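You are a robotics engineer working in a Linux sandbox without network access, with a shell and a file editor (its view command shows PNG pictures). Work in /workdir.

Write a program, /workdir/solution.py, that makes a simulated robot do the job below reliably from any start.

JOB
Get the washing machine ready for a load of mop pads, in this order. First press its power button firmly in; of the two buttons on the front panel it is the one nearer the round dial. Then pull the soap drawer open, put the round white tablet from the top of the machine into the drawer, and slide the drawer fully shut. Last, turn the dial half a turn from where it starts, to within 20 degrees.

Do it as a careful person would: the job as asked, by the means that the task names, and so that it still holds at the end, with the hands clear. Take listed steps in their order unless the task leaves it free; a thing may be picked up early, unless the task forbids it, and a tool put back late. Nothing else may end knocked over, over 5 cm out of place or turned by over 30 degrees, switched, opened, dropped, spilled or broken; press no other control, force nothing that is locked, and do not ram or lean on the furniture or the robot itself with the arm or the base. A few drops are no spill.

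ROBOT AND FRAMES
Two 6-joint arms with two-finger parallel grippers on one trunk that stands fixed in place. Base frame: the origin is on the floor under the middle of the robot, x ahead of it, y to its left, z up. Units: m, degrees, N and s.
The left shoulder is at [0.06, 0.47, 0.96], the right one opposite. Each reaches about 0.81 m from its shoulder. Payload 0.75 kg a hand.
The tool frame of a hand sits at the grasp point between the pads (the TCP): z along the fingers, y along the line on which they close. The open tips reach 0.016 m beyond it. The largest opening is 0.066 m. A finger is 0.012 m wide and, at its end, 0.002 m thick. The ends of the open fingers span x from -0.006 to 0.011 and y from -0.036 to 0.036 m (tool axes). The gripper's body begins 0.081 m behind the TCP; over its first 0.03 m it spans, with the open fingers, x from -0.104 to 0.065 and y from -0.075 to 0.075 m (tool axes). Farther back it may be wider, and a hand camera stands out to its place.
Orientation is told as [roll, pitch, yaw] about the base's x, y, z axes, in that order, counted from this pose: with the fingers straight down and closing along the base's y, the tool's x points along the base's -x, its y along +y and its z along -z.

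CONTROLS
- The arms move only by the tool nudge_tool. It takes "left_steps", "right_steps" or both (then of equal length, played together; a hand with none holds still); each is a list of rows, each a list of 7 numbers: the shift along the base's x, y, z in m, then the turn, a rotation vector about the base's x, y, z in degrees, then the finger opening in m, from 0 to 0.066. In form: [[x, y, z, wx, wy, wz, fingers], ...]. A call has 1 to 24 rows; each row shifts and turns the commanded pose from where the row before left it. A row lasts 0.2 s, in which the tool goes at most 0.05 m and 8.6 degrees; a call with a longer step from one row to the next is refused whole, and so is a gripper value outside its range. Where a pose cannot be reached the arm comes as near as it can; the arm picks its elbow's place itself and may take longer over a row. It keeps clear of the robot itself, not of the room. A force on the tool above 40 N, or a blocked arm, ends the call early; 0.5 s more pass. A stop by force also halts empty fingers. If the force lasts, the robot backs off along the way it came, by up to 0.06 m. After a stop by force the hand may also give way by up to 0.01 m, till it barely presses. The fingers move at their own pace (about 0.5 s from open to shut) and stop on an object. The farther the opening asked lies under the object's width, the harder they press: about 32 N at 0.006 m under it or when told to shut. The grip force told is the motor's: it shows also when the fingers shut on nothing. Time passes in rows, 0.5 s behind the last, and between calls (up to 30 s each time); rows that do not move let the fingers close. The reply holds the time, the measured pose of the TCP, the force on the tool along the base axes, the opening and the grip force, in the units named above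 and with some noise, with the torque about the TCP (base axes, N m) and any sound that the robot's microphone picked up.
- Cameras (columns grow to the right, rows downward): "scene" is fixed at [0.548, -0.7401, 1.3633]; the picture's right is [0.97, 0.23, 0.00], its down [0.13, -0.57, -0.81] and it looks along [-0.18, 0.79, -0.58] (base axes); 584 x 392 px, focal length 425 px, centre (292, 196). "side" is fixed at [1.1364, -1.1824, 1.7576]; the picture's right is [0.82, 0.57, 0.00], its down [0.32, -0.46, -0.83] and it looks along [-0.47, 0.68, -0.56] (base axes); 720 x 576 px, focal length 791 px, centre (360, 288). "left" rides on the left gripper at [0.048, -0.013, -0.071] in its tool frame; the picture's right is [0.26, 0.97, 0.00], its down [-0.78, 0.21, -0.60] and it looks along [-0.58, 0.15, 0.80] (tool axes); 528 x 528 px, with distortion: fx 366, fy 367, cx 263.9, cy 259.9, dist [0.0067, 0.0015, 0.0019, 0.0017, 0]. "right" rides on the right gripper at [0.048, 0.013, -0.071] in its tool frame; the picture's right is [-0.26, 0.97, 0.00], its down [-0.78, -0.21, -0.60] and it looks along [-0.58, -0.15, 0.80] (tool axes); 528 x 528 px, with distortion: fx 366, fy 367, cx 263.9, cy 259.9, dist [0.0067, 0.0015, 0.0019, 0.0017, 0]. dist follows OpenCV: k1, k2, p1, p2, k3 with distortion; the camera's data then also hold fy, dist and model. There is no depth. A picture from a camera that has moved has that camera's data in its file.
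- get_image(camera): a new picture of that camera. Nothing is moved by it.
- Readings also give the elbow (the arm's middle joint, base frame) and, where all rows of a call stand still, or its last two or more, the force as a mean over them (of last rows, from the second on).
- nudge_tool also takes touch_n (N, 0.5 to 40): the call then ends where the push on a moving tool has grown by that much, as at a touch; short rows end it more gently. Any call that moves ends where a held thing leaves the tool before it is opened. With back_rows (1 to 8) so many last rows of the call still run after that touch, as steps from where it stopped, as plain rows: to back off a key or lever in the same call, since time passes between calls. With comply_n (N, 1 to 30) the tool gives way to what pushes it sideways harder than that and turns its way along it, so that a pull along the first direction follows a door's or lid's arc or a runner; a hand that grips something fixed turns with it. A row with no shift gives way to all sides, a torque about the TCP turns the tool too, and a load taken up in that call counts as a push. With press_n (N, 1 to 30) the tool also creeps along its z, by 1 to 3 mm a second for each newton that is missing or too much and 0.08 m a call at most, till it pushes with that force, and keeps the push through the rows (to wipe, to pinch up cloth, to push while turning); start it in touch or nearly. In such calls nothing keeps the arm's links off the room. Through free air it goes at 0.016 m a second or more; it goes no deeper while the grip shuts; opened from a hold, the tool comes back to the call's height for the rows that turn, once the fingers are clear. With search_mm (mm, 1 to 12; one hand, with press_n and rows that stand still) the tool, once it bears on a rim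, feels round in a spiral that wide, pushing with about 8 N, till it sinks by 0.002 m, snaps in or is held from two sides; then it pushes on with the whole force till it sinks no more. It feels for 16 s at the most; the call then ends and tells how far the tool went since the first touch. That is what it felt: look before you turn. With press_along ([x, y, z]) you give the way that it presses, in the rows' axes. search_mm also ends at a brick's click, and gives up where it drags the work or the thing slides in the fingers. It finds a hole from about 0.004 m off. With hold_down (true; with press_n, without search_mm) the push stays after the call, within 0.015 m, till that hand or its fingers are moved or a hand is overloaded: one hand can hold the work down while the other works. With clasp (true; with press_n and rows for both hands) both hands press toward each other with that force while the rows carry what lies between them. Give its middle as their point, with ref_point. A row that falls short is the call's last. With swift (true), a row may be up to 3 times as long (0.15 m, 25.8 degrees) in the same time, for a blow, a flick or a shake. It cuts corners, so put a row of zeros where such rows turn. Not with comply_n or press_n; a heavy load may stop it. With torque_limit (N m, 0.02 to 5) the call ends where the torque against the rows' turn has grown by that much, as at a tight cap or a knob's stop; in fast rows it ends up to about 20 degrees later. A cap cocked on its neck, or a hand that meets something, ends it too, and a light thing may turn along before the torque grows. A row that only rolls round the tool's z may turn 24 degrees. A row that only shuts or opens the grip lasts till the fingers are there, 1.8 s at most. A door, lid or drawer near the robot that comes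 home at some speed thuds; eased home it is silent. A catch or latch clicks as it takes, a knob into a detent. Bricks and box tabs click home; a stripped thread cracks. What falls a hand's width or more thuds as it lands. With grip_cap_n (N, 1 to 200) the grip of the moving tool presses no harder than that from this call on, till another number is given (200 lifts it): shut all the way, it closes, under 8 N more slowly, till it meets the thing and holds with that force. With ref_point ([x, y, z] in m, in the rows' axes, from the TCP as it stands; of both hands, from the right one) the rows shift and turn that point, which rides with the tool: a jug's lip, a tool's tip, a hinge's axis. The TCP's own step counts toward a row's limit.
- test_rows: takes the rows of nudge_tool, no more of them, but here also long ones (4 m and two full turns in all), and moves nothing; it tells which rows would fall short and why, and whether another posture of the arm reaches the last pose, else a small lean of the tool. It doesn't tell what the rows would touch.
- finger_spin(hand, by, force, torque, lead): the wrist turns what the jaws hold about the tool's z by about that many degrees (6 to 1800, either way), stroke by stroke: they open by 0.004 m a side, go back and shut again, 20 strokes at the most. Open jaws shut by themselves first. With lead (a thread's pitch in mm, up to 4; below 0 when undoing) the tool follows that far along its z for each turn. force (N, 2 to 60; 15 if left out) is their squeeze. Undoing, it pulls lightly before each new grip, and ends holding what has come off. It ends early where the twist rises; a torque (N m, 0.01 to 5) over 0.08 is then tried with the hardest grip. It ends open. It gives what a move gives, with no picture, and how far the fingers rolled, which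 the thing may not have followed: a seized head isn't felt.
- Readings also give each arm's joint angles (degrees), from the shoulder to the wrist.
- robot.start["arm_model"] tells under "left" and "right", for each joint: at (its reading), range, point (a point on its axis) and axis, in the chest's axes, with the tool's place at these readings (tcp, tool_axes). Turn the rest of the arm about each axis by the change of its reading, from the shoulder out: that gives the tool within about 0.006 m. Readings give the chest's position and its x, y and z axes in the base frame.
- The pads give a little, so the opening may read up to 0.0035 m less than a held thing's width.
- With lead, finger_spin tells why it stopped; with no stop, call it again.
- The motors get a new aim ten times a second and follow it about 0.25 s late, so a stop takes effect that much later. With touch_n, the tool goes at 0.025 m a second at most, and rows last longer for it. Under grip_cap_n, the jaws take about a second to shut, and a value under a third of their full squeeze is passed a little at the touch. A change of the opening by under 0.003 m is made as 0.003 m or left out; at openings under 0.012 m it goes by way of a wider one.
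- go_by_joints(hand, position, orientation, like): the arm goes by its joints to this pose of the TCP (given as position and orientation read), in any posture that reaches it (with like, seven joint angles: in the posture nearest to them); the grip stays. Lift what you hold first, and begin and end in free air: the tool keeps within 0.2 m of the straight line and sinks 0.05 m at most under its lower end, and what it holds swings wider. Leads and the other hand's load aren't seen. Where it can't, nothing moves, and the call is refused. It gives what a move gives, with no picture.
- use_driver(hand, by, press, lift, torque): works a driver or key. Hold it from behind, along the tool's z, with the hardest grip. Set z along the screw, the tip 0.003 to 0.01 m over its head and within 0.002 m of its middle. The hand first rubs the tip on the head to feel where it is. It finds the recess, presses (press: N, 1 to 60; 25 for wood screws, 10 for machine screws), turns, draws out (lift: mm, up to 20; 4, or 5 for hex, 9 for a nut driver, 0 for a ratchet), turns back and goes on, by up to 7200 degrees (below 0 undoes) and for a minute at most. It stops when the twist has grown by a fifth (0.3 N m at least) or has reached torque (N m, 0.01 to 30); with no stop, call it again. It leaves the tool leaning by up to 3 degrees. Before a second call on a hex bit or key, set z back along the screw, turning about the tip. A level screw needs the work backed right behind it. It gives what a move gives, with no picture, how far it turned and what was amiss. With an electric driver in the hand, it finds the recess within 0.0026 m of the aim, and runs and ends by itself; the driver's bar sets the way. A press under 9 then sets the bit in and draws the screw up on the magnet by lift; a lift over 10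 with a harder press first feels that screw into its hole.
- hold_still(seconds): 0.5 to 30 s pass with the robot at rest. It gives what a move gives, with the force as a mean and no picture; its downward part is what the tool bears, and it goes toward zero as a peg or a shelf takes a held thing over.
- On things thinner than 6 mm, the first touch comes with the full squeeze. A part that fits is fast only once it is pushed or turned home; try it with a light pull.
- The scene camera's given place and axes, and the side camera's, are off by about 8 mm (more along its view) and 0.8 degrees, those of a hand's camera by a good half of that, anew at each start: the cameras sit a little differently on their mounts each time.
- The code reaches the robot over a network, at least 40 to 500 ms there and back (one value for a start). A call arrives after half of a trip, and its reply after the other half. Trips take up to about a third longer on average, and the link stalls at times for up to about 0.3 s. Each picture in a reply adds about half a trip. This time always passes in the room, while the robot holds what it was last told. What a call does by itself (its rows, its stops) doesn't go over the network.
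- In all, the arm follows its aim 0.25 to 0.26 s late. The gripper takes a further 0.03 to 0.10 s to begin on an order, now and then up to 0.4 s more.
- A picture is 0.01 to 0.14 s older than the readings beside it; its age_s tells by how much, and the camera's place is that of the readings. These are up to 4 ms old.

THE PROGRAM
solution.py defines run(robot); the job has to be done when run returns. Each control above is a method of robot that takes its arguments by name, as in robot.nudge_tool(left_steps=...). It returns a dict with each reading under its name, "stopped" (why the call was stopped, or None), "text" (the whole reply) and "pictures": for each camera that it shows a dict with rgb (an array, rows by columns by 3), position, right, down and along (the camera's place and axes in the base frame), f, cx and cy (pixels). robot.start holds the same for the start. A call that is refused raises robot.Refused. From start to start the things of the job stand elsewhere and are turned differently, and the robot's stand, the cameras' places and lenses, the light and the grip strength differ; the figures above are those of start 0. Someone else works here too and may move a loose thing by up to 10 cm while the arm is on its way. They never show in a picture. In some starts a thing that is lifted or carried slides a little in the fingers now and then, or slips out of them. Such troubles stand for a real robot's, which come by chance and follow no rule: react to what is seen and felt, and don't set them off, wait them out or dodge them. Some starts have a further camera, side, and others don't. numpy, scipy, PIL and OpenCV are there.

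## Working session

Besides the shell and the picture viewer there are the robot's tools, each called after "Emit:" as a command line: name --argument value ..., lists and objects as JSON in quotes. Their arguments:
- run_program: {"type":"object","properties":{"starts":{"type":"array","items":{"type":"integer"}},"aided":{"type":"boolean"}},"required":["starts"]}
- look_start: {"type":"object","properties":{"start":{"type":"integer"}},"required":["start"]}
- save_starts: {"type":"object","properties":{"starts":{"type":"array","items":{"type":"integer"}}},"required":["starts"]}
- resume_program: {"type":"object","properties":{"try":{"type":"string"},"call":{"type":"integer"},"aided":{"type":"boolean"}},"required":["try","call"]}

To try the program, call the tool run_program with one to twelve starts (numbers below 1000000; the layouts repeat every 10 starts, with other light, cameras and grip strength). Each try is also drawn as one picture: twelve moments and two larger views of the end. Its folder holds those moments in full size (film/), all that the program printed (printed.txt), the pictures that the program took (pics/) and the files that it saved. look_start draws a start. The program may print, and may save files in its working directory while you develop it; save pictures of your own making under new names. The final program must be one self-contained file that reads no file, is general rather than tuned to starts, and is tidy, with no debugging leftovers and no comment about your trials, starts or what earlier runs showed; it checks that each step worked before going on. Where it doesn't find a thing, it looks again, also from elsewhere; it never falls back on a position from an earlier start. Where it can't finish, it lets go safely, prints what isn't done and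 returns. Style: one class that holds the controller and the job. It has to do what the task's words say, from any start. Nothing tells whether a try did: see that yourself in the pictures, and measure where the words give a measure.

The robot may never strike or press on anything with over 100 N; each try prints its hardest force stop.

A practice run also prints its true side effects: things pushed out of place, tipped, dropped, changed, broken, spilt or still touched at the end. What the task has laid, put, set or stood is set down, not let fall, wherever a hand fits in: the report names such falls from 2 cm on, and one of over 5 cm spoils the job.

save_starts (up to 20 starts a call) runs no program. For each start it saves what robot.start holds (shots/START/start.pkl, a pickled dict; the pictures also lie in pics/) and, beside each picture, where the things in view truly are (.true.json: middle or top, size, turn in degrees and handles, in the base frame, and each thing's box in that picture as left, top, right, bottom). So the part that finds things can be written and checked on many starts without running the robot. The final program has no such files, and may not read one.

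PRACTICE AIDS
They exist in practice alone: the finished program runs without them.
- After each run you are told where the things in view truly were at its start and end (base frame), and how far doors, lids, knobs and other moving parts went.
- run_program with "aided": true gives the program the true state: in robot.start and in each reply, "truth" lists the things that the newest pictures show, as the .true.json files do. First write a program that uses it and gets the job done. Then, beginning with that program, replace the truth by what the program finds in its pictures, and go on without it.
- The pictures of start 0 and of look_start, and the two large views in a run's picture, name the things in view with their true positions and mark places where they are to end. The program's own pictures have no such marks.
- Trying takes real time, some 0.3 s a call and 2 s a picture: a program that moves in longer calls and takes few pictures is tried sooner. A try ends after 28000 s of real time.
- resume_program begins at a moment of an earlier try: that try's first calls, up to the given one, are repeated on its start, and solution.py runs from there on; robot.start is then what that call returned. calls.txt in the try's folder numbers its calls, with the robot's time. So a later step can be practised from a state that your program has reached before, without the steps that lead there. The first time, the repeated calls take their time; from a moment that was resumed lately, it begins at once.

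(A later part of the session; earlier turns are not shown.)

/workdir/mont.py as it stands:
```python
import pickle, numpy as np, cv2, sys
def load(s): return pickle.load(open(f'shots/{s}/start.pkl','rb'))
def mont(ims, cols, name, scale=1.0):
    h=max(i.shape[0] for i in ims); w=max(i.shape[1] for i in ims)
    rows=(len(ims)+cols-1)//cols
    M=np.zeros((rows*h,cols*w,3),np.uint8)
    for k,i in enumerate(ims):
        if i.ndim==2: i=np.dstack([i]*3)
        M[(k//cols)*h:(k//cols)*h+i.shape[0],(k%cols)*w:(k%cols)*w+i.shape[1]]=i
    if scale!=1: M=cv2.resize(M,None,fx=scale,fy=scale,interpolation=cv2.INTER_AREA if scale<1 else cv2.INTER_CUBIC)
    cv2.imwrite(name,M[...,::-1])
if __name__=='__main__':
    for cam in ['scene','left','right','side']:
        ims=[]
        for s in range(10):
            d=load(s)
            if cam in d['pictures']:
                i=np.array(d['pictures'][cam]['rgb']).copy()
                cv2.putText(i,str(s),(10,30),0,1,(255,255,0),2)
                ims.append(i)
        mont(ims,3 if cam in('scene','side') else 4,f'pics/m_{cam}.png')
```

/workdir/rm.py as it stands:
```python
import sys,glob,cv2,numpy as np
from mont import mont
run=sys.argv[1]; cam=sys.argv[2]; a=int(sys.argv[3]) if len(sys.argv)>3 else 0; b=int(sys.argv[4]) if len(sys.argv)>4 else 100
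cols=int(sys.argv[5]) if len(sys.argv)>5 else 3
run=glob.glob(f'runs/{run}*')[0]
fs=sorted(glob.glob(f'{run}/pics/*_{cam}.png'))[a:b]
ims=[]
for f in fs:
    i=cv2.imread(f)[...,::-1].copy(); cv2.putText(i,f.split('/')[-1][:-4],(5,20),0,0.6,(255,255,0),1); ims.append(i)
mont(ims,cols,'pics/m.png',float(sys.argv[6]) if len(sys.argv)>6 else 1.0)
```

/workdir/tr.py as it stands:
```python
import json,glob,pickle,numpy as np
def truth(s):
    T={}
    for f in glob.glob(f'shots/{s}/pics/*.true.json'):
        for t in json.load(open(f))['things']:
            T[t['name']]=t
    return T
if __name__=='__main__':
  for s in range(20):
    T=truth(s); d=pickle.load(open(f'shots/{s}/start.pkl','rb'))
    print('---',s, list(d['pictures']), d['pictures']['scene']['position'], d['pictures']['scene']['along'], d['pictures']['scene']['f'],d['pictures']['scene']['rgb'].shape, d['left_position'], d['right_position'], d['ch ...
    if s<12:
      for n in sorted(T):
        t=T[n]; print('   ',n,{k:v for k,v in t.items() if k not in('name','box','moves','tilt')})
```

View /workdir/start0/pics/000_side.png

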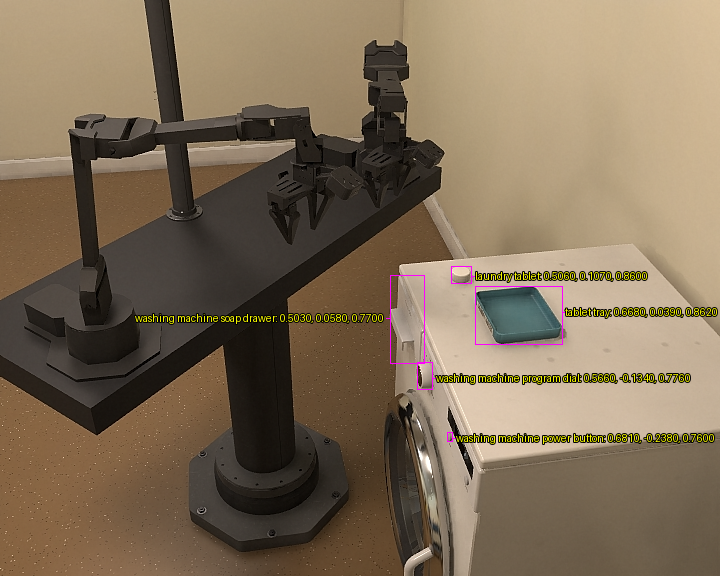

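```bash
cd /workdir && ls runs runs/* pics && python mont.py && python tr.py | head -40
```

```text
pics:
m.png
m_left.png
m_right.png
m_scene.png
m_side.png
m_side4.png
z.png

runs:
002_start0
003_start0
004_start0
005_start0
006_start0

runs/002_start0:
calls.txt
film
film.png
log.pkl
pics
printed.txt
solution.py

runs/003_start0:
calls.txt
film
film.png
log.pkl
pics
printed.txt
solution.py

runs/004_start0:
calls.txt
film
film.png
log.pkl
pics
printed.txt
solution.py

runs/005_start0:
calls.txt
film
film.png
log.pkl
pics
printed.txt
solution.py

runs/006_start0:
calls.txt
film
film.png
log.pkl
pics
printed.txt
solution.py
--- 0 ['scene', 'right', 'left', 'side'] [ 0.548  -0.7401  1.3633] [-0.1833  0.7903 -0.5847] 424.7 (392, 584, 3) [0.3489, 0.0615, 1.0193] [0.3533, -0.2243, 1.0722] [-0.0001, 0.0, 0.9601]
    laundry tablet {'centre': [0.506, 0.107, 0.86], 'size': [0.04, 0.04, 0.02], 'yaw': 102.0, 'foot_top_z': [0.85, 0.87]}
    tablet tray {'centre': [0.668, 0.039, 0.862], 'size': [0.13, 0.15, 0.025], 'yaw': -135.0, 'foot_top_z': [0.85, 0.875]}
    washing machine power button {'centre': [0.681, -0.238, 0.76], 'handles': [[0.68, -0.239, 0.76]], 'axis': [0.71, 0.71, 0.0], 'now': -0.0, 'shut_open': [0.0, 0.002]}
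    washing machine program dial {'centre': [0.566, -0.134, 0.776], 'handles': [[0.565, -0.135, 0.776]], 'axis': [0.71, 0.71, 0.0], 'pivot': [0.573, -0.127, 0.776], 'now': -0.0, 'shut_open': [0.0, 315.0]}
    washing machine soap drawer {'centre': [0.503, 0.058, 0.77], 'handles': [[0.426, -0.013, 0.751]], 'axis': [-0.71, -0.71, 0.0], 'now': 0.0, 'shut_open': [0.0, 0.2]}
--- 1 ['scene', 'right', 'left', 'side'] [ 0.8851 -0.6018  1.3319] [-0.552   0.6237 -0.5535] 416.4 (392, 584, 3) [0.3533, 0.0288, 1.0186] [0.3397, -0.2443, 1.0931] [-0.0002, 0.0002, 0.9602]
    laundry tablet {'centre': [0.707, -0.187, 0.86], 'size': [0.04, 0.04, 0.02], 'yaw': 64.0, 'foot_top_z': [0.85, 0.87]}
    washing machine power button {'centre': [0.681, -0.238, 0.76], 'handles': [[0.68, -0.239, 0.76]], 'axis': [0.71, 0.71, 0.0], 'now': -0.0, 'shut_open': [0.0, 0.002]}
    washing machine program dial {'centre': [0.566, -0.134, 0.776], 'handles': [[0.565, -0.135, 0.776]], 'axis': [0.71, 0.71, 0.0], 'pivot': [0.573, -0.127, 0.776], 'now': -0.0, 'shut_open': [0.0, 315.0]}
    washing machine soap drawer {'centre': [0.503, 0.058, 0.77], 'handles': [[0.426, -0.013, 0.751]], 'axis': [-0.71, -0.71, 0.0], 'now': 0.0, 'shut_open': [0.0, 0.2]}
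--- 2 ['scene', 'right', 'left', 'side'] [ 0.8913 -0.4221  1.4967] [-0.5369  0.3811 -0.7527] 412.8 (392, 584, 3) [0.2803, 0.0766, 1.0759] [0.3016, -0.1857, 1.1205] [0.0001, -0.0001, 0.96]
    laundry tablet {'centre': [0.668, -0.115, 0.86], 'size': [0.04, 0.04, 0.02], 'yaw': 176.0, 'foot_top_z': [0.85, 0.87]}
    washing machine power button {'centre': [0.717, -0.202, 0.76], 'handles': [[0.716, -0.204, 0.76]], 'axis': [0.71, 0.71, 0.0], 'now': -0.0, 'shut_open': [0.0, 0.002]}
    washing machine program dial {'centre': [0.602, -0.098, 0.776], 'handles': [[0.6, -0.1, 0.776]], 'axis': [0.71, 0.71, 0.0], 'pivot': [0.609, -0.091, 0.776], 'now': -0.0, 'shut_open': [0.0, 315.0]}
    washing machine soap drawer {'centre': [0.539, 0.094, 0.77], 'handles': [[0.461, 0.023, 0.751]], 'axis': [-0.71, -0.71, 0.0], 'now': 0.0, 'shut_open': [0.0, 0.2]}
--- 3 ['scene', 'right', 'left', 'side'] [ 0.822  -0.5919  1.4007] [-0.4955  0.5961 -0.6317] 399.5 (392, 584, 3) [0.353, 0.0341, 1.0188] [0.2879, -0.2069, 1.1165] [-0.0, -0.0001, 0.9601]
    laundry tablet {'centre': [0.656, -0.152, 0.86], 'size': [0.04, 0.04, 0.02], 'yaw': -57.0, 'foot_top_z': [0.85, 0.87]}
    washing machine power button {'centre': [0.681, -0.238, 0.76], 'handles': [[0.68, -0.239, 0.76]], 'axis': [0.71, 0.71, 0.0], 'now': -0.0, 'shut_open': [0.0, 0.002]}
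    washing machine program dial {'centre': [0.566, -0.134, 0.776], 'handles': [[0.565, -0.135, 0.776]], 'axis': [0.71, 0.71, 0.0], 'pivot': [0.573, -0.126, 0.776], 'now': -0.0, 'shut_open': [0.0, 315.0]}
    washing machine soap drawer {'centre': [0.503, 0.059, 0.77], 'handles': [[0.426, -0.013, 0.751]], 'axis': [-0.71, -0.71, 0.0], 'now': 0.0, 'shut_open': [0.0, 0.2]}
--- 4 ['scene', 'right', 'left', 'side'] [ 0.1238 -0.6976  1.3364] [ 0.3562  0.7886 -0.5013] 535.7 (392, 584, 3) [0.3541, 0.0131, 1.018] [0.3198, -0.3163, 1.0776] [-0.0001, 0.0, 0.9599]
    laundry tablet {'centre': [0.603, -0.124, 0.86], 'size': [0.04, 0.04, 0.02], 'yaw': 54.0, 'foot_top_z': [0.85, 0.87]}
    washing machine power button {'centre': [0.681, -0.238, 0.76], 'handles': [[0.68, -0.239, 0.76]], 'axis': [0.71, 0.71, 0.0], 'now': -0.0, 'shut_open': [0.0, 0.002]}
    washing machine program dial {'centre': [0.566, -0.134, 0.776], 'handles': [[0.565, -0.135, 0.776]], 'axis': [0.71, 0.71, 0.0], 'pivot': [0.573, -0.127, 0.776], 'now': -0.0, 'shut_open': [0.0, 315.0]}
    washing machine soap drawer {'centre': [0.503, 0.058, 0.77], 'handles': [[0.426, -0.013, 0.751]], 'axis': [-0.71, -0.71, 0.0], 'now': 0.0, 'shut_open': [0.0, 0.2]}
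--- 5 ['scene', 'right', 'left', 'side'] [ 0.7854 -0.4583  1.5453] [-0.4059  0.4765 -0.7799] 388.0 (392, 584, 3) [0.2812, 0.0732, 1.0736] [0.298, -0.1915, 1.0968] [-0.0, 0.0, 0.9599]
    laundry tablet {'centre': [0.612, 0.115, 0.86], 'size': [0.04, 0.04, 0.02], 'yaw': 121.0, 'foot_top_z': [0.85, 0.87]}
    washing machine power button {'centre': [0.717, -0.202, 0.76], 'handles': [[0.716, -0.204, 0.76]], 'axis': [0.71, 0.71, 0.0], 'now': -0.0, 'shut_open': [0.0, 0.002]}
    washing machine program dial {'centre': [0.602, -0.098, 0.776], 'handles': [[0.6, -0.1, 0.776]], 'axis': [0.71, 0.71, 0.0], 'pivot': [0.609, -0.091, 0.776], 'now': -0.0, 'shut_open': [0.0, 315.0]}
    washing machine soap drawer {'centre': [0.539, 0.094, 0.77], 'handles': [[0.461, 0.023, 0.751]], 'axis': [-0.71, -0.71, 0.0], 'now': 0.0, 'shut_open': [0.0, 0.2]}
--- 6 ['scene', 'right', 'left', 'side'] [ 0.4588 -0.7735  1.3562] [-0.0725  0.8162 -0.5733] 479.6 (392, 584, 3) [0.3397, 0.101, 1.0204] [0.3744, -0.2937, 1.0962] [-0.0002, -0.0, 0.96]
    laundry tablet {'centre': [0.719, 0.207, 0.86], 'size': [0.04, 0.04, 0.02], 'yaw': -167.0, 'foot_top_z': [0.85, 0.87]}
    washing machine power button {'centre': [0.681, -0.238, 0.76], 'handles': [[0.68, -0.239, 0.76]], 'axis': [0.71, 0.71, 0.0], 'now': -0.0, 'shut_open': [0.0, 0.002]}
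    washing machine program dial {'centre': [0.566, -0.134, 0.776], 'handles': [[0.565, -0.135, 0.776]], 'axis': [0.71, 0.71, 0.0], 'pivot': [0.573, -0.126, 0.776], 'now': -0.0, 'shut_open': [0.0, 315.0]}
    washing machine soap drawer {'centre': [0.503, 0.059, 0.77], 'handles': [[0.426, -0.013, 0.751]], 'axis': [-0.71, -0.71, 0.0], 'now': 0.0, 'shut_open': [0.0, 0.2]}
--- 7 ['scene', 'right', 'left', 'side'] [ 0.9269 -0.6052  1.8298] [-0.4457  0.4302 -0.785 ] 538.5 (392, 584, 3) [0.3536, 0.0236, 1.022] [0.3471, -0.2336, 1.0627] [0.0, 0.0, 0.9599]
    laundry tablet {'centre': [0.441, 0.105, 0.86], 'size': [0.04, 0.04, 0.02], 'yaw': 170.0, 'foot_top_z': [0.85, 0.87]}
    tablet tray {'centre': [0.681, 0.026, 0.862], 'size': [0.13, 0.15, 0.025], 'yaw': -135.0, 'foot_top_z': [0.85, 0.875]}
    washing machine power button {'centre': [0.681, -0.238, 0.76], 'handles': [[0.68, -0.239, 0.76]], 'axis': [0.71, 0.71, 0.0], 'now': -0.0, 'shut_open': [0.0, 0.002]}Exception ignored on flushing sys.stdout:
BrokenPipeError: [Errno 32] Broken pipe
```

View /workdir/pics/m_scene.png

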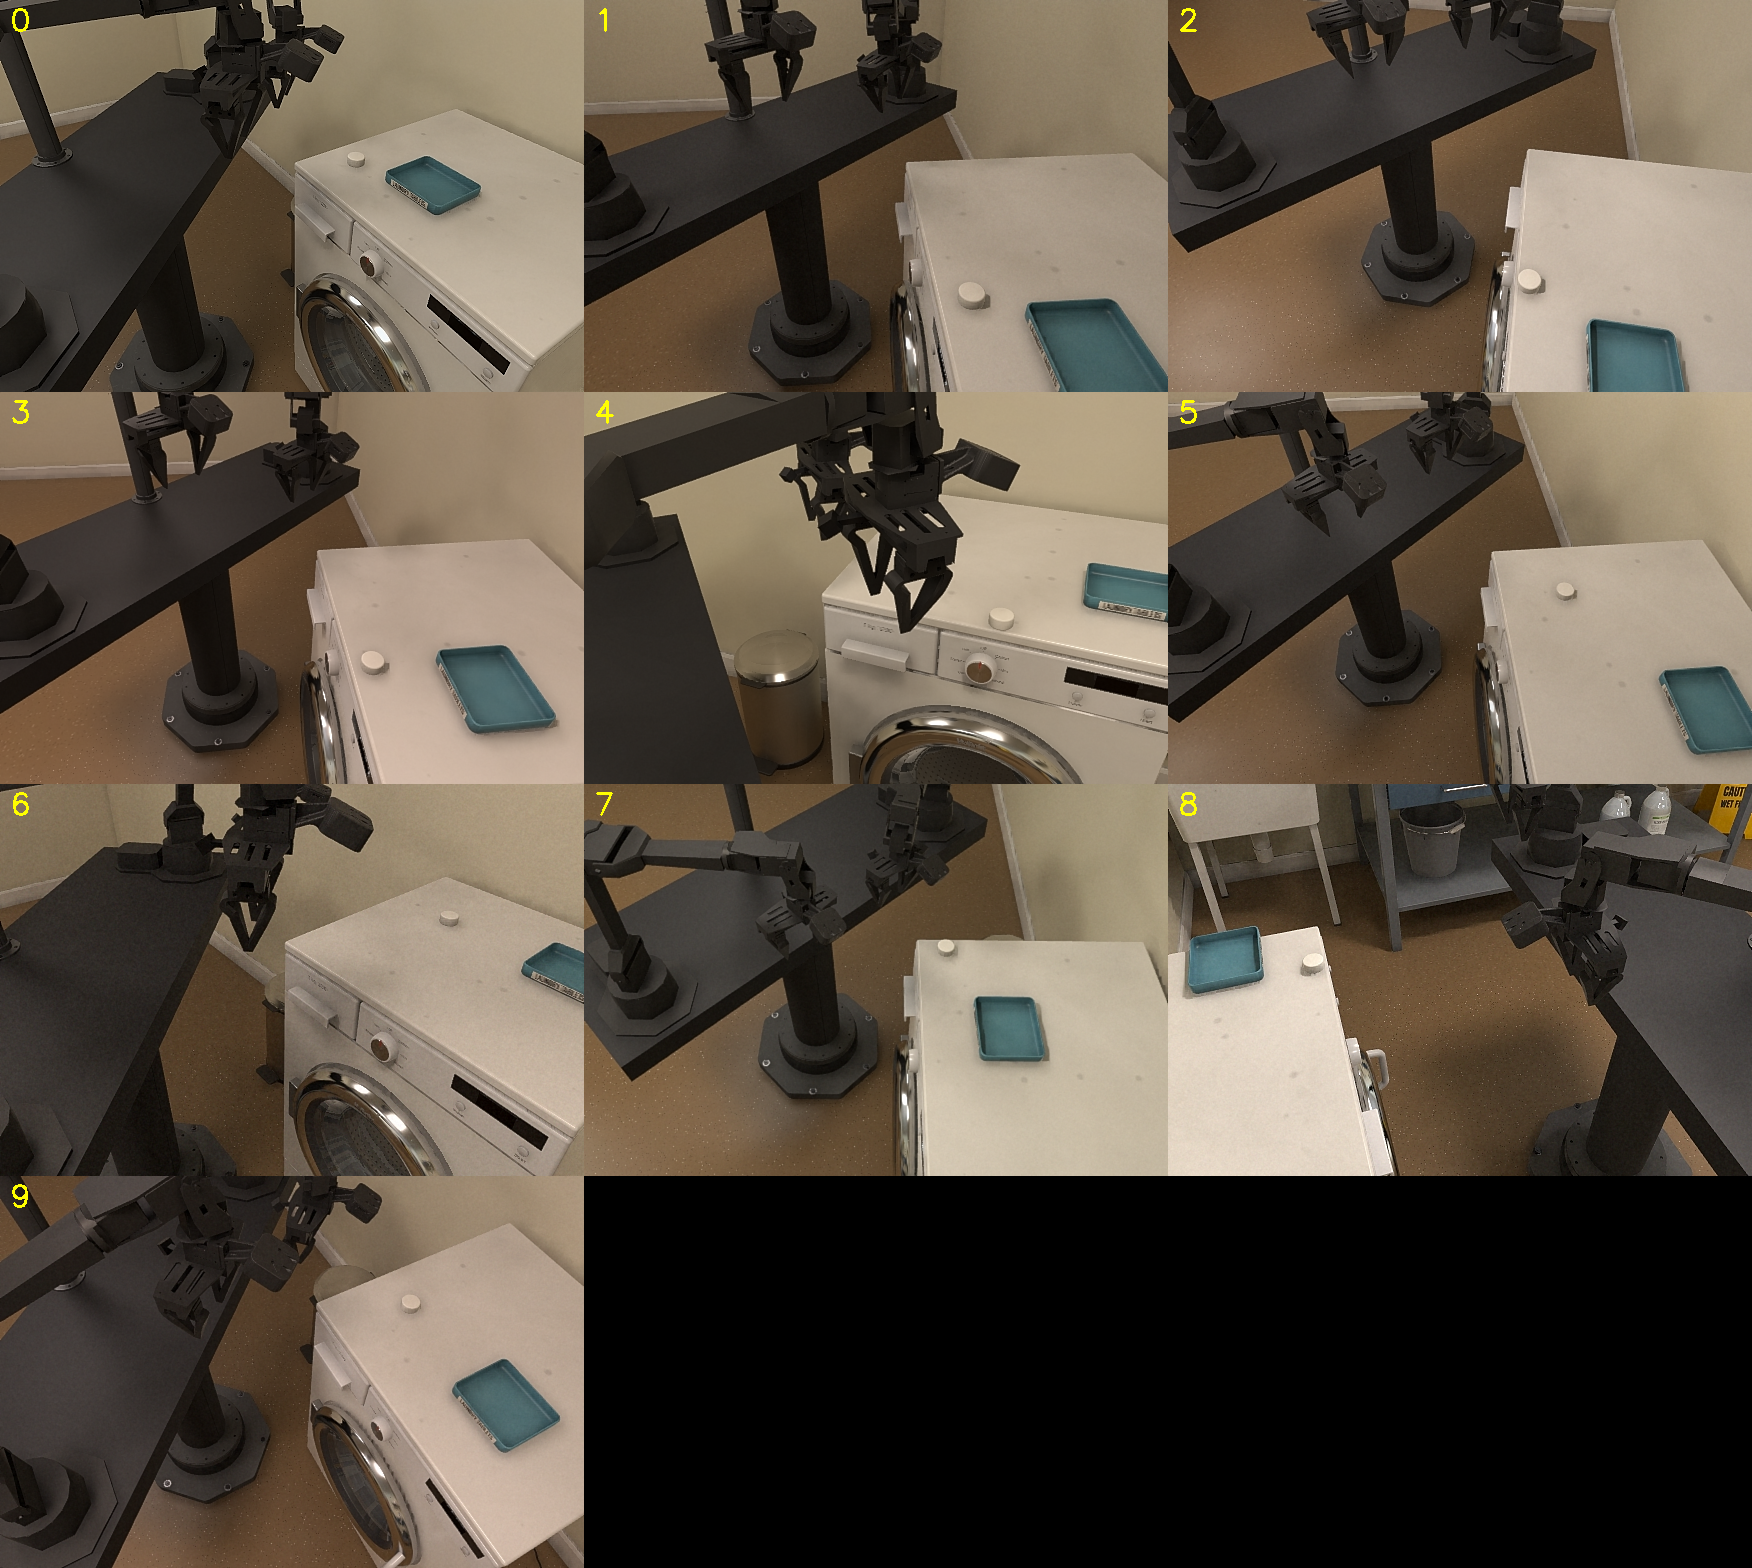

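View /workdir/pics/m_right.png

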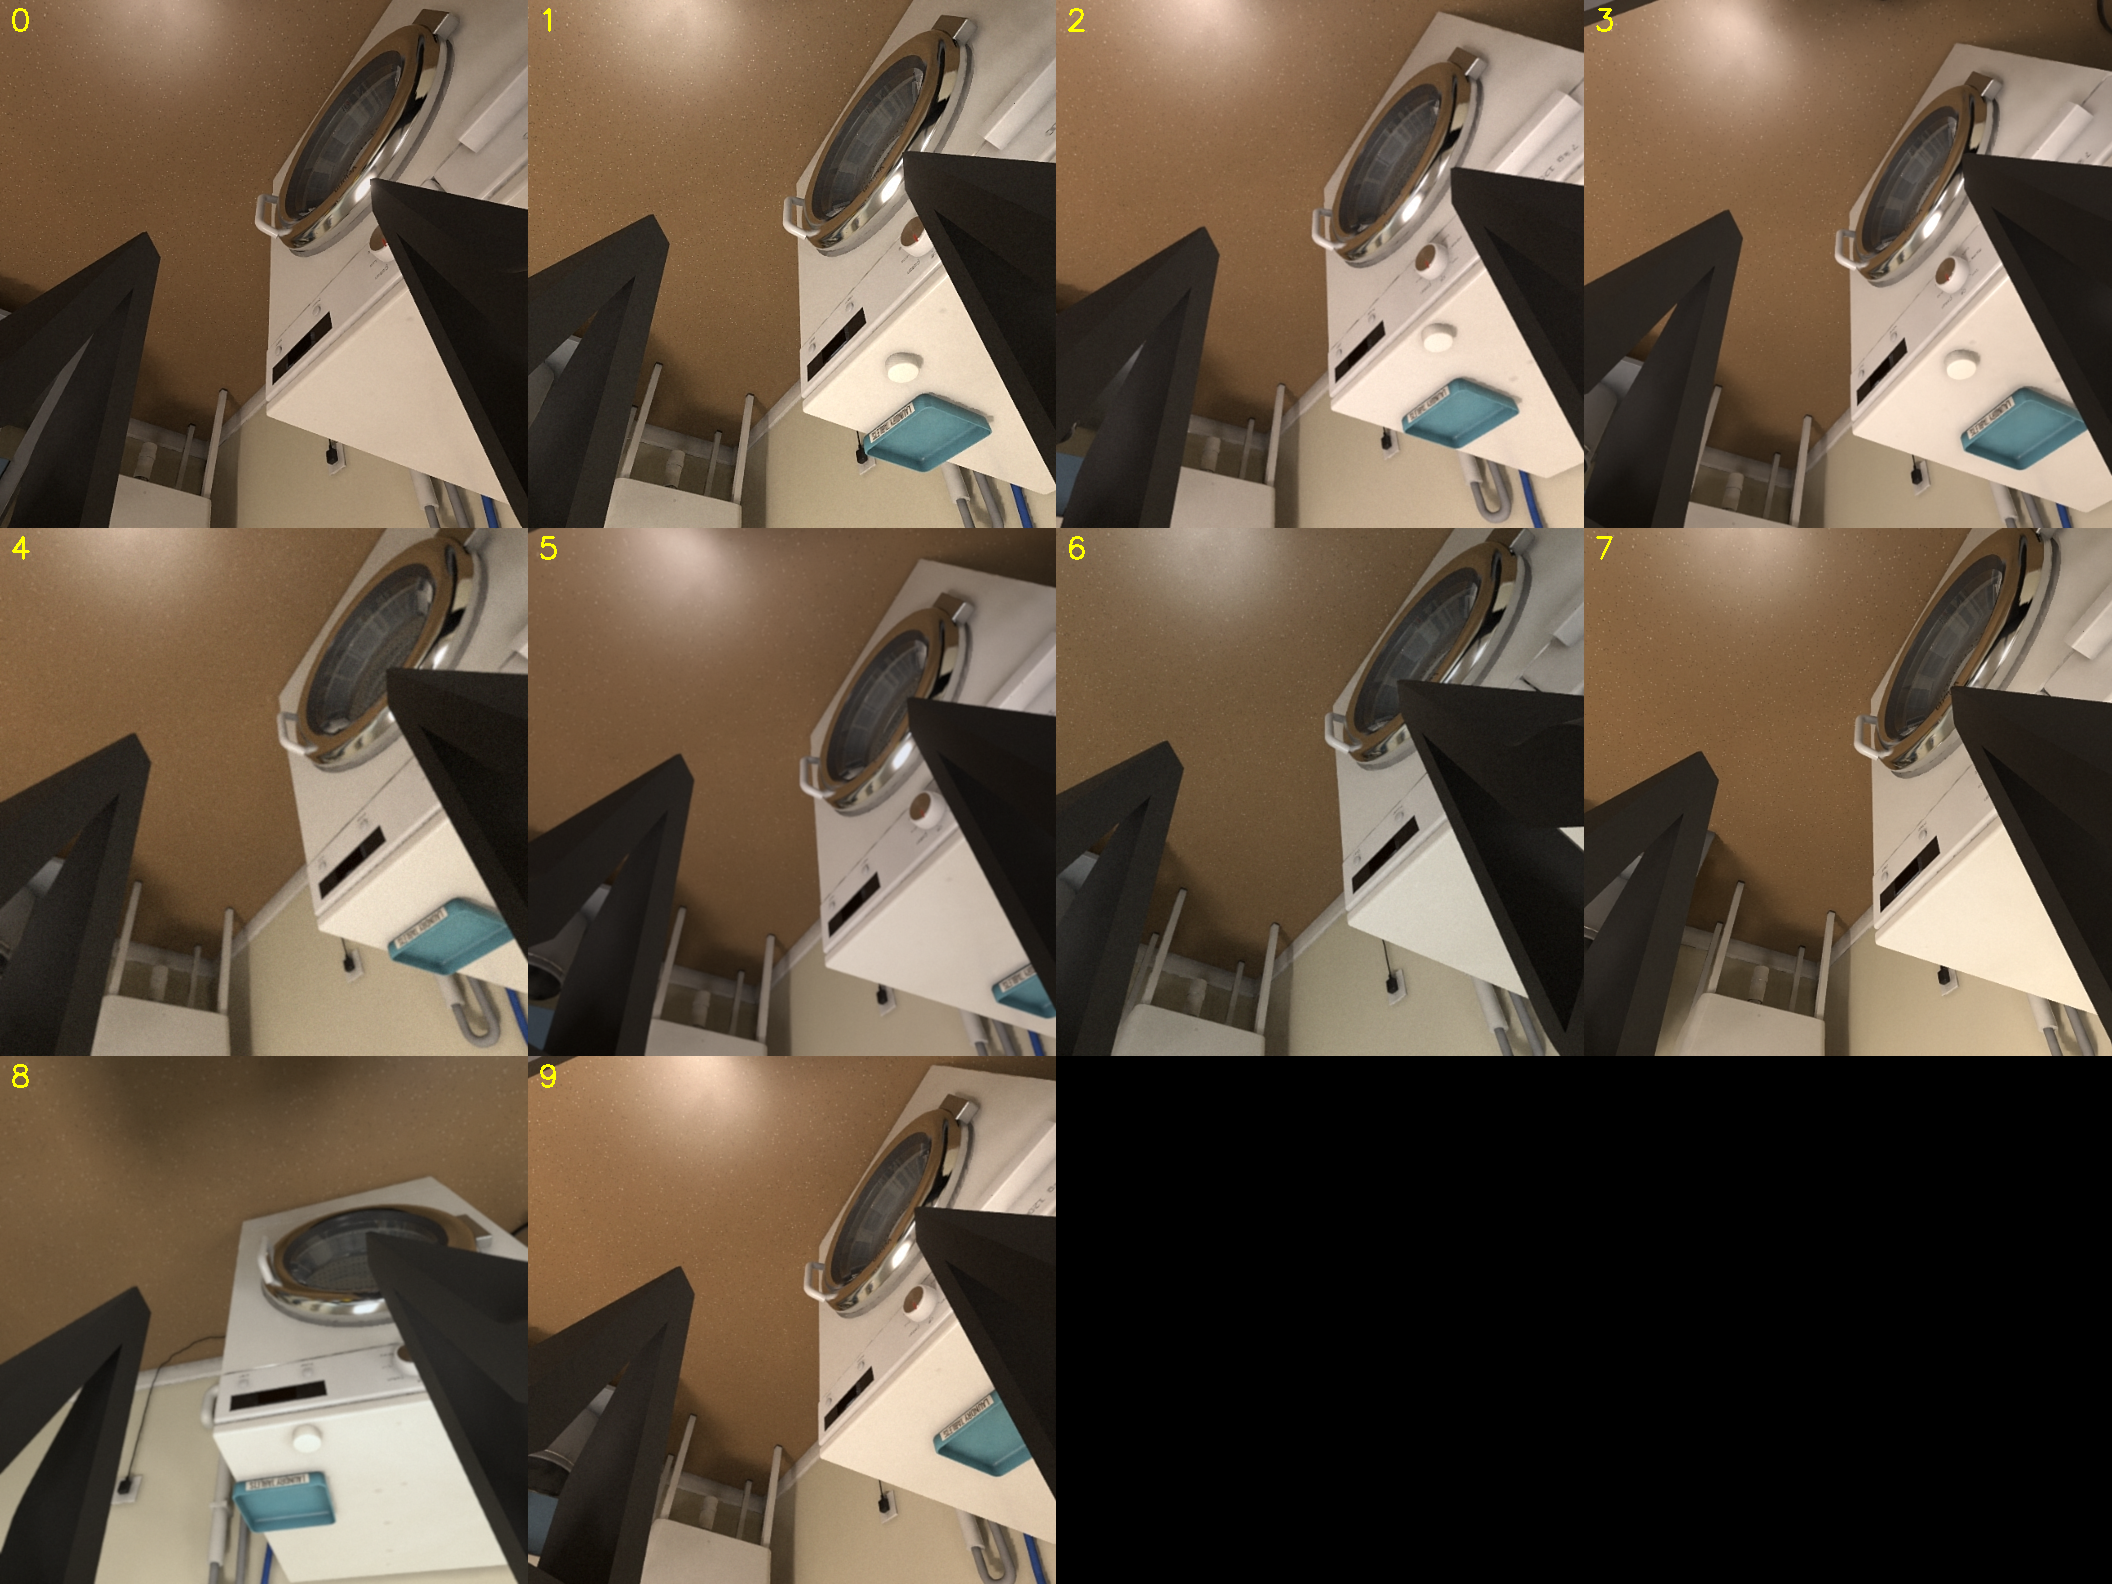

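```bash
cd /workdir && for r in 002 003 004 005 006; do echo $r; ls runs/${r}_start0/pics | grep png | tr '\n' ' '; echo; done; cat runs/003_start0/printed.txt | cut -c1-220 | head -40; python rm.py 003 right 0 12 4 0.8
```

```text
002
000_left.png 000_right.png 000_scene.png 000_side.png 002_right.png 005_right.png 008_right.png 010_right.png 012_right.png 015_right.png 017_right.png 019_right.png 021_right.png 022_scene.png 024_right.png 025_side.png 
003
000_left.png 000_right.png 000_scene.png 000_side.png 002_right.png 005_right.png 007_right.png 009_right.png 012_right.png 016_right.png 018_right.png 020_right.png 022_right.png 023_scene.png 
004
000_left.png 000_right.png 000_scene.png 000_side.png 006_right.png 010_right.png 012_right.png 016_right.png 018_scene.png 020_scene.png 
005
000_left.png 000_right.png 000_scene.png 000_side.png 006_right.png 010_right.png 012_right.png 016_right.png 018_scene.png 020_scene.png 022_scene.png 024_scene.png 025_right.png 026_side.png 029_right.png 032_right.png 034_right.png 037_right.png 039_right.png 041_right.png 042_scene.png 043_side.png 044_left.png 
006
000_left.png 000_right.png 000_scene.png 000_side.png 003_scene.png 004_side.png 008_scene.png 009_side.png 015_right.png 020_right.png 023_right.png 025_right.png 027_right.png 029_right.png 032_right.png 034_right.png 036_right.png 038_right.png 044_right.png 048_right.png 050_right.png 053_right.png 055_right.png 057_right.png 059_right.png 062_right.png 064_right.png 066_right.png 068_right.png 072_right.png 
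joints right [ 0.432 -0.268  0.88 ] err [-0.0002  0.0008 -0.001 ] [-0.3  0.3  0.1] None [17.9, 11.3, 0.0, 139.8, -42.7, -35.4, 22.3] [3.0, 2.8, 6.0] g 0.0659 0.1 []
   wanted [ 17.6  11.2   0.  139.9 -42.6 -36.   22.2]
move right [ 0.389 -0.169  0.82 ] err [-0.0036 -0.0053 -0.0051] [-0.8  0.9 -0.1] None [40.4, 25.4, 0.0, 137.8, -5.8, -42.0, 2.0] [-5.5, -5.1, 9.1] g 0.0659 0.1 []
move right [ 0.371 -0.067  0.78 ] err [-0.0023 -0.0052 -0.0059] [-0.9  0.8 -0.2] None [56.2, 40.5, 0.0, 122.6, 14.1, -47.2, -4.7] [-2.7, -7.8, 8.6] g 0.0659 0.0 []
move right [ 0.4   -0.039  0.74 ] err [-0.0045 -0.0055 -0.0053] [-1.4  1.   0.2] None [55.5, 57.9, 0.0, 110.0, 11.0, -66.4, -2.6] [-5.4, -5.3, 9.7] g 0.0659 0.2 []
move right [ 0.386 -0.053  0.751] err [-0.0051 -0.0071 -0.0228] [-2.3  1.3  0.3] None [56.1, 57.9, 0.0, 114.0, 11.4, -69.6, 87.7] [5.0, 6.2, -13.8] g 0.0659 0.1 []
move right [ 0.386 -0.053  0.751] err [-0.0049 -0.0069 -0.0207] [-1.5  1.6 -0. ] None [56.1, 57.8, 0.0, 114.1, 11.6, -69.8, -1.6] [4.9, 6.4, -12.9] g 0.0659 0.0 []
move right [ 0.386 -0.053  0.751] err [-0.0051 -0.0069 -0.0204] [-1.6  1.6 -0.1] None [56.2, 57.7, 0.0, 114.2, 11.9, -69.8, -91.7] [-0.4, 1.9, -9.2] g 0.0659 0.1 []
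move right [ 0.407 -0.032  0.751] err [-0.005  -0.0032 -0.0077] [-1.1  1.1  0.2] None [55.6, 63.2, 0.0, 105.0, 10.7, -76.8, -92.2] [-4.6, -5.4, 9.6] g 0.0659 0.0 []
move right [ 0.446 -0.085  0.751] err [-0.0027 -0.0015 -0.0107] [-1.1  0.9  0.2] None [45.0, 63.3, 0.0, 107.6, -0.1, -79.4, -90.2] [5.1, 6.1, -4.2] g 0.0659 0.0 []
move right [ 0.481 -0.148  0.751] err [-0.004  -0.0014 -0.0134] [-1.1  1.3  0.1] None [33.0, 63.3, 0.0, 110.1, -12.2, -81.9, -88.6] [6.0, 3.9, -6.9] g 0.0659 0.2 []
```

View /workdir/pics/m.png

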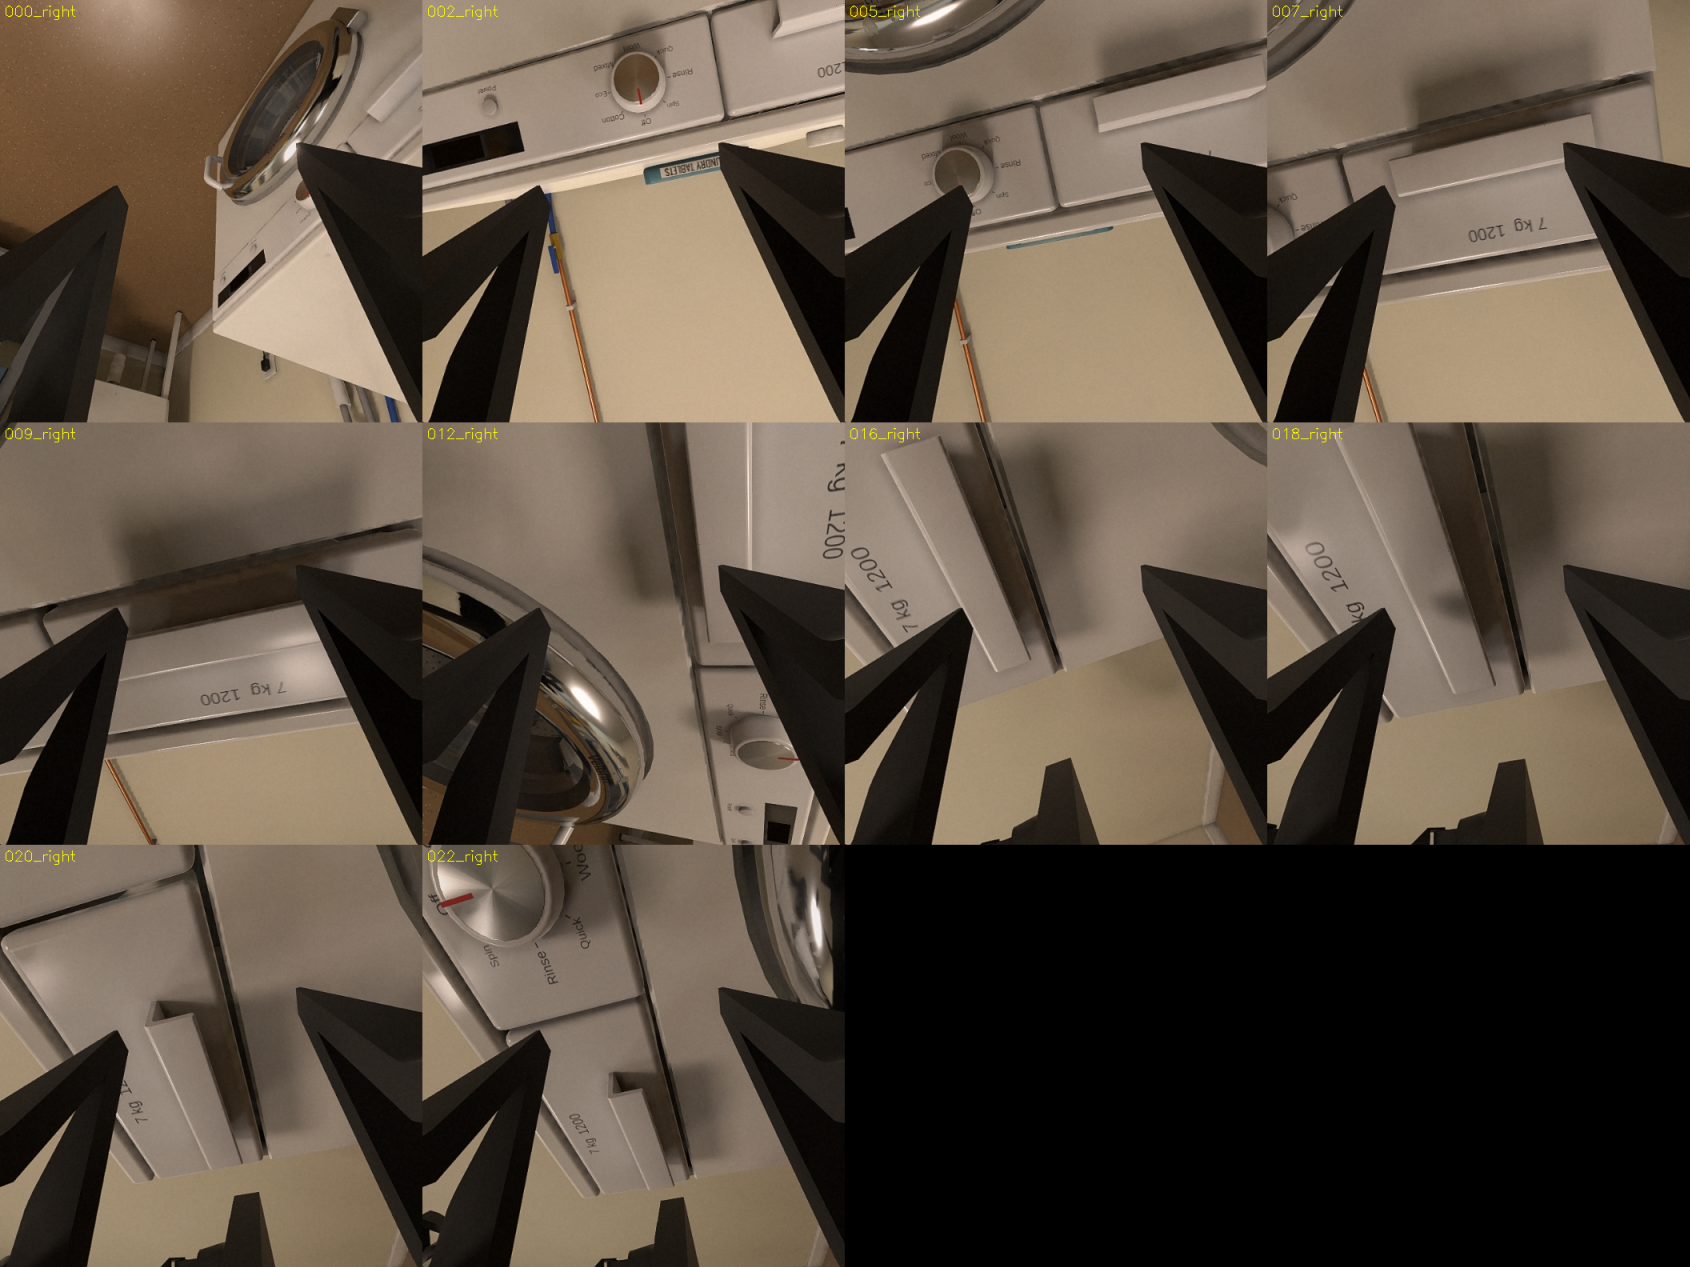

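```bash
cd /workdir && python rm.py 005 right 1 12 4 0.8 && cp pics/m.png pics/m1.png && python rm.py 006 right 1 17 4 0.7; cat runs/005_start0/printed.txt | cut -c1-200 | head -40
```

```text
move left [0.36 0.25 1.08] err [ 0.0045 -0.006  -0.0016] [-0.3  0.5  0. ] None [36.5, 4.6, 0.0, 80.8, 0.2, 95.5, 36.3] [12.2, -9.3, 5.2] g 0.0659 0.1 []
joints right [ 0.432 -0.268  0.88 ] err [ 0.0004  0.0006 -0.0012] [-0.1  0.3 -0. ] None [17.8, 11.4, 0.0, 139.7, -42.7, -35.6, 22.4] [1.6, 2.7, 5.1] g 0.0659 0.0 []
   wanted [ 17.6  11.2   0.  139.9 -42.6 -36.   22.2]
move right [ 0.403 -0.056  0.755] err [-0.0036 -0.0039 -0.0047] [-1.2  0.5  0.2] None [53.4, 56.3, 0.0, 113.4, 8.7, -70.6, 87.9] [-2.2, -5.8, 9.9] g 0.0659 0.0 []
move right [ 0.407 -0.052  0.76 ] err [-0.0037 -0.0036 -0.0058] [-1.   0.8  0.1] None [53.5, 56.5, 0.0, 112.3, 8.9, -70.8, 88.6] [-4.5, -5.5, 10.6] g 0.0659 0.1 []
   left [-0.0001  0.0003 -0.0011]
move right [ 0.435 -0.024  0.76 ] err [-0.0047 -0.0042 -0.0047] [-0.4  0.8  0.2] None [52.5, 58.3, 0.0, 103.6, 8.1, -64.5, 88.3] [-8.2, -7.3, 7.8] g 0.0659 0.0 []
move right [ 0.438 -0.022  0.756] err [-0.0048 -0.0035 -0.0059] [-0.3  0.7  0.4] None [52.5, 59.3, 0.0, 102.3, 8.0, -63.8, 87.4] [-8.0, -8.3, 8.8] g 0.0659 0.0 []
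   left [-0.0001  0.0007 -0.0012]
move right [ 0.452 -0.008  0.756] err [-0.0158 -0.0131 -0.006 ] [-0.2  0.6  0.4] stopped in row 4 (right hand): the force on the tool changed by as much as was asked; the commanded pose now lies on th
move right [ 0.434 -0.023  0.75 ] err [ 0.0008  0.0004 -0.0017] [-0.1  0.3  0. ] None [52.5, 59.7, 0.0, 101.3, 8.0, -63.1, 87.4] [4.6, 5.4, -4.2] g 0.0659 0.0 []
move right [ 0.434 -0.023  0.75 ] err [0.003  0.0029 0.01  ] [ 1.3 -0.9 -0.1] None [52.5, 58.9, 0.0, 101.3, 8.1, -64.2, 87.5] [3.4, 0.7, 0.1] g 0.0246 31.9 []
clock: 15.8
left_position: [0.3632, 0.2461, 1.0791]
left_orientation: [0.3, 1.1, 0.0]
left_contact_force: [-3.6, 0.8, -2.3]
left_mean force: [-3.31, 1.91, -2.88]
left_wrist_torque: [-0.01, -0.13, 0.0]
left_gripper_width: 0.0659
left_grip_force: 0.0
left_joint angles: [36.2, 4.3, 0.0, 81.1, 0.5, 95.7, 36.2]
left_elbow: [0.1261, 0.4221, 1.2549]
right_position: [0.4369, -0.0205, 0.7597]
right_orientation: [83.8, 0.3, -44.9]
right_contact_force: [3.4, 0.7, 0.1]
right_mean force: [2.52, 1.65, 0.26]
right_wrist_torque: [1.0, -0.88, 0.25]
right_gripper_width: 0.0246
right_grip_force: 31.9
right_joint angles: [52.5, 58.9, 0.0, 101.3, 8.1, -64.2, 87.5]
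right_elbow: [0.2351, -0.2421, 1.064]
right joints allow a turn about the tool's z of: [80.0, -260.0]
chest position: [-0.0001, 0.0, 0.9601]
chest axes: [[1.0, 0.0, 0.0], [0.0, 1.0, 0.0], [0.0, 0.0, 1.0]]
move right [ 0.406 -0.052  0.75 ] err [0.0055 0.0053 0.0101] [ 1.5 -0.9 -0. ] None [53.2, 57.1, 0.0, 109.7, 8.4, -70.8, 88.4] [8.9, 8.5, 0.4] g 0.0246 31.9 []
[{'name': 'washing machine soap drawer', 'centre': [0.477, 0.032, 0.77], 'handles': [[0.4, -0.039, 0.751]], 'moves': 'slides', 'axis': [-0.71, -0.71, 0.0], 'now': 0.0367, 'shut_open': [0.0, 0.2]}]
move right [ 0.377 -0.08   0.75 ] err [0.0045 0.0045 0.0102] [ 1.4 -0.8 -0. ] None [54.3, 55.7, 0.0, 118.4, 9.1, -78.0, 89.4] [6.7, 8.7, -0.6] g 0.0246 31.7 []
[{'name': 'washing machine soap drawer', 'centre': [0.448, 0.003, 0.77], 'handles': [[0.371, -0.068, 0.751]], 'moves': 'slides', 'axis': [-0.71, -0.71, 0.0], 'now': 0.078, 'shut_open': [0.0, 0.2]}, {'
move right [ 0.349 -0.108  0.75 ] err [0.01   0.0099 0.0102] [ 1.3 -0.9 -0. ] None [55.4, 55.4, 0.0, 124.7, 10.1, -83.9, 90.3] [6.8, 7.1, -1.9] g 0.0246 32.0 []
[{'name': 'washing machine soap drawer', 'centre': [0.425, -0.019, 0.77], 'handles': [[0.348, -0.091, 0.751]], 'moves': 'slides', 'axis': [-0.71, -0.71, 0.0], 'now': 0.1102, 'shut_open': [0.0, 0.2]}, 
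```

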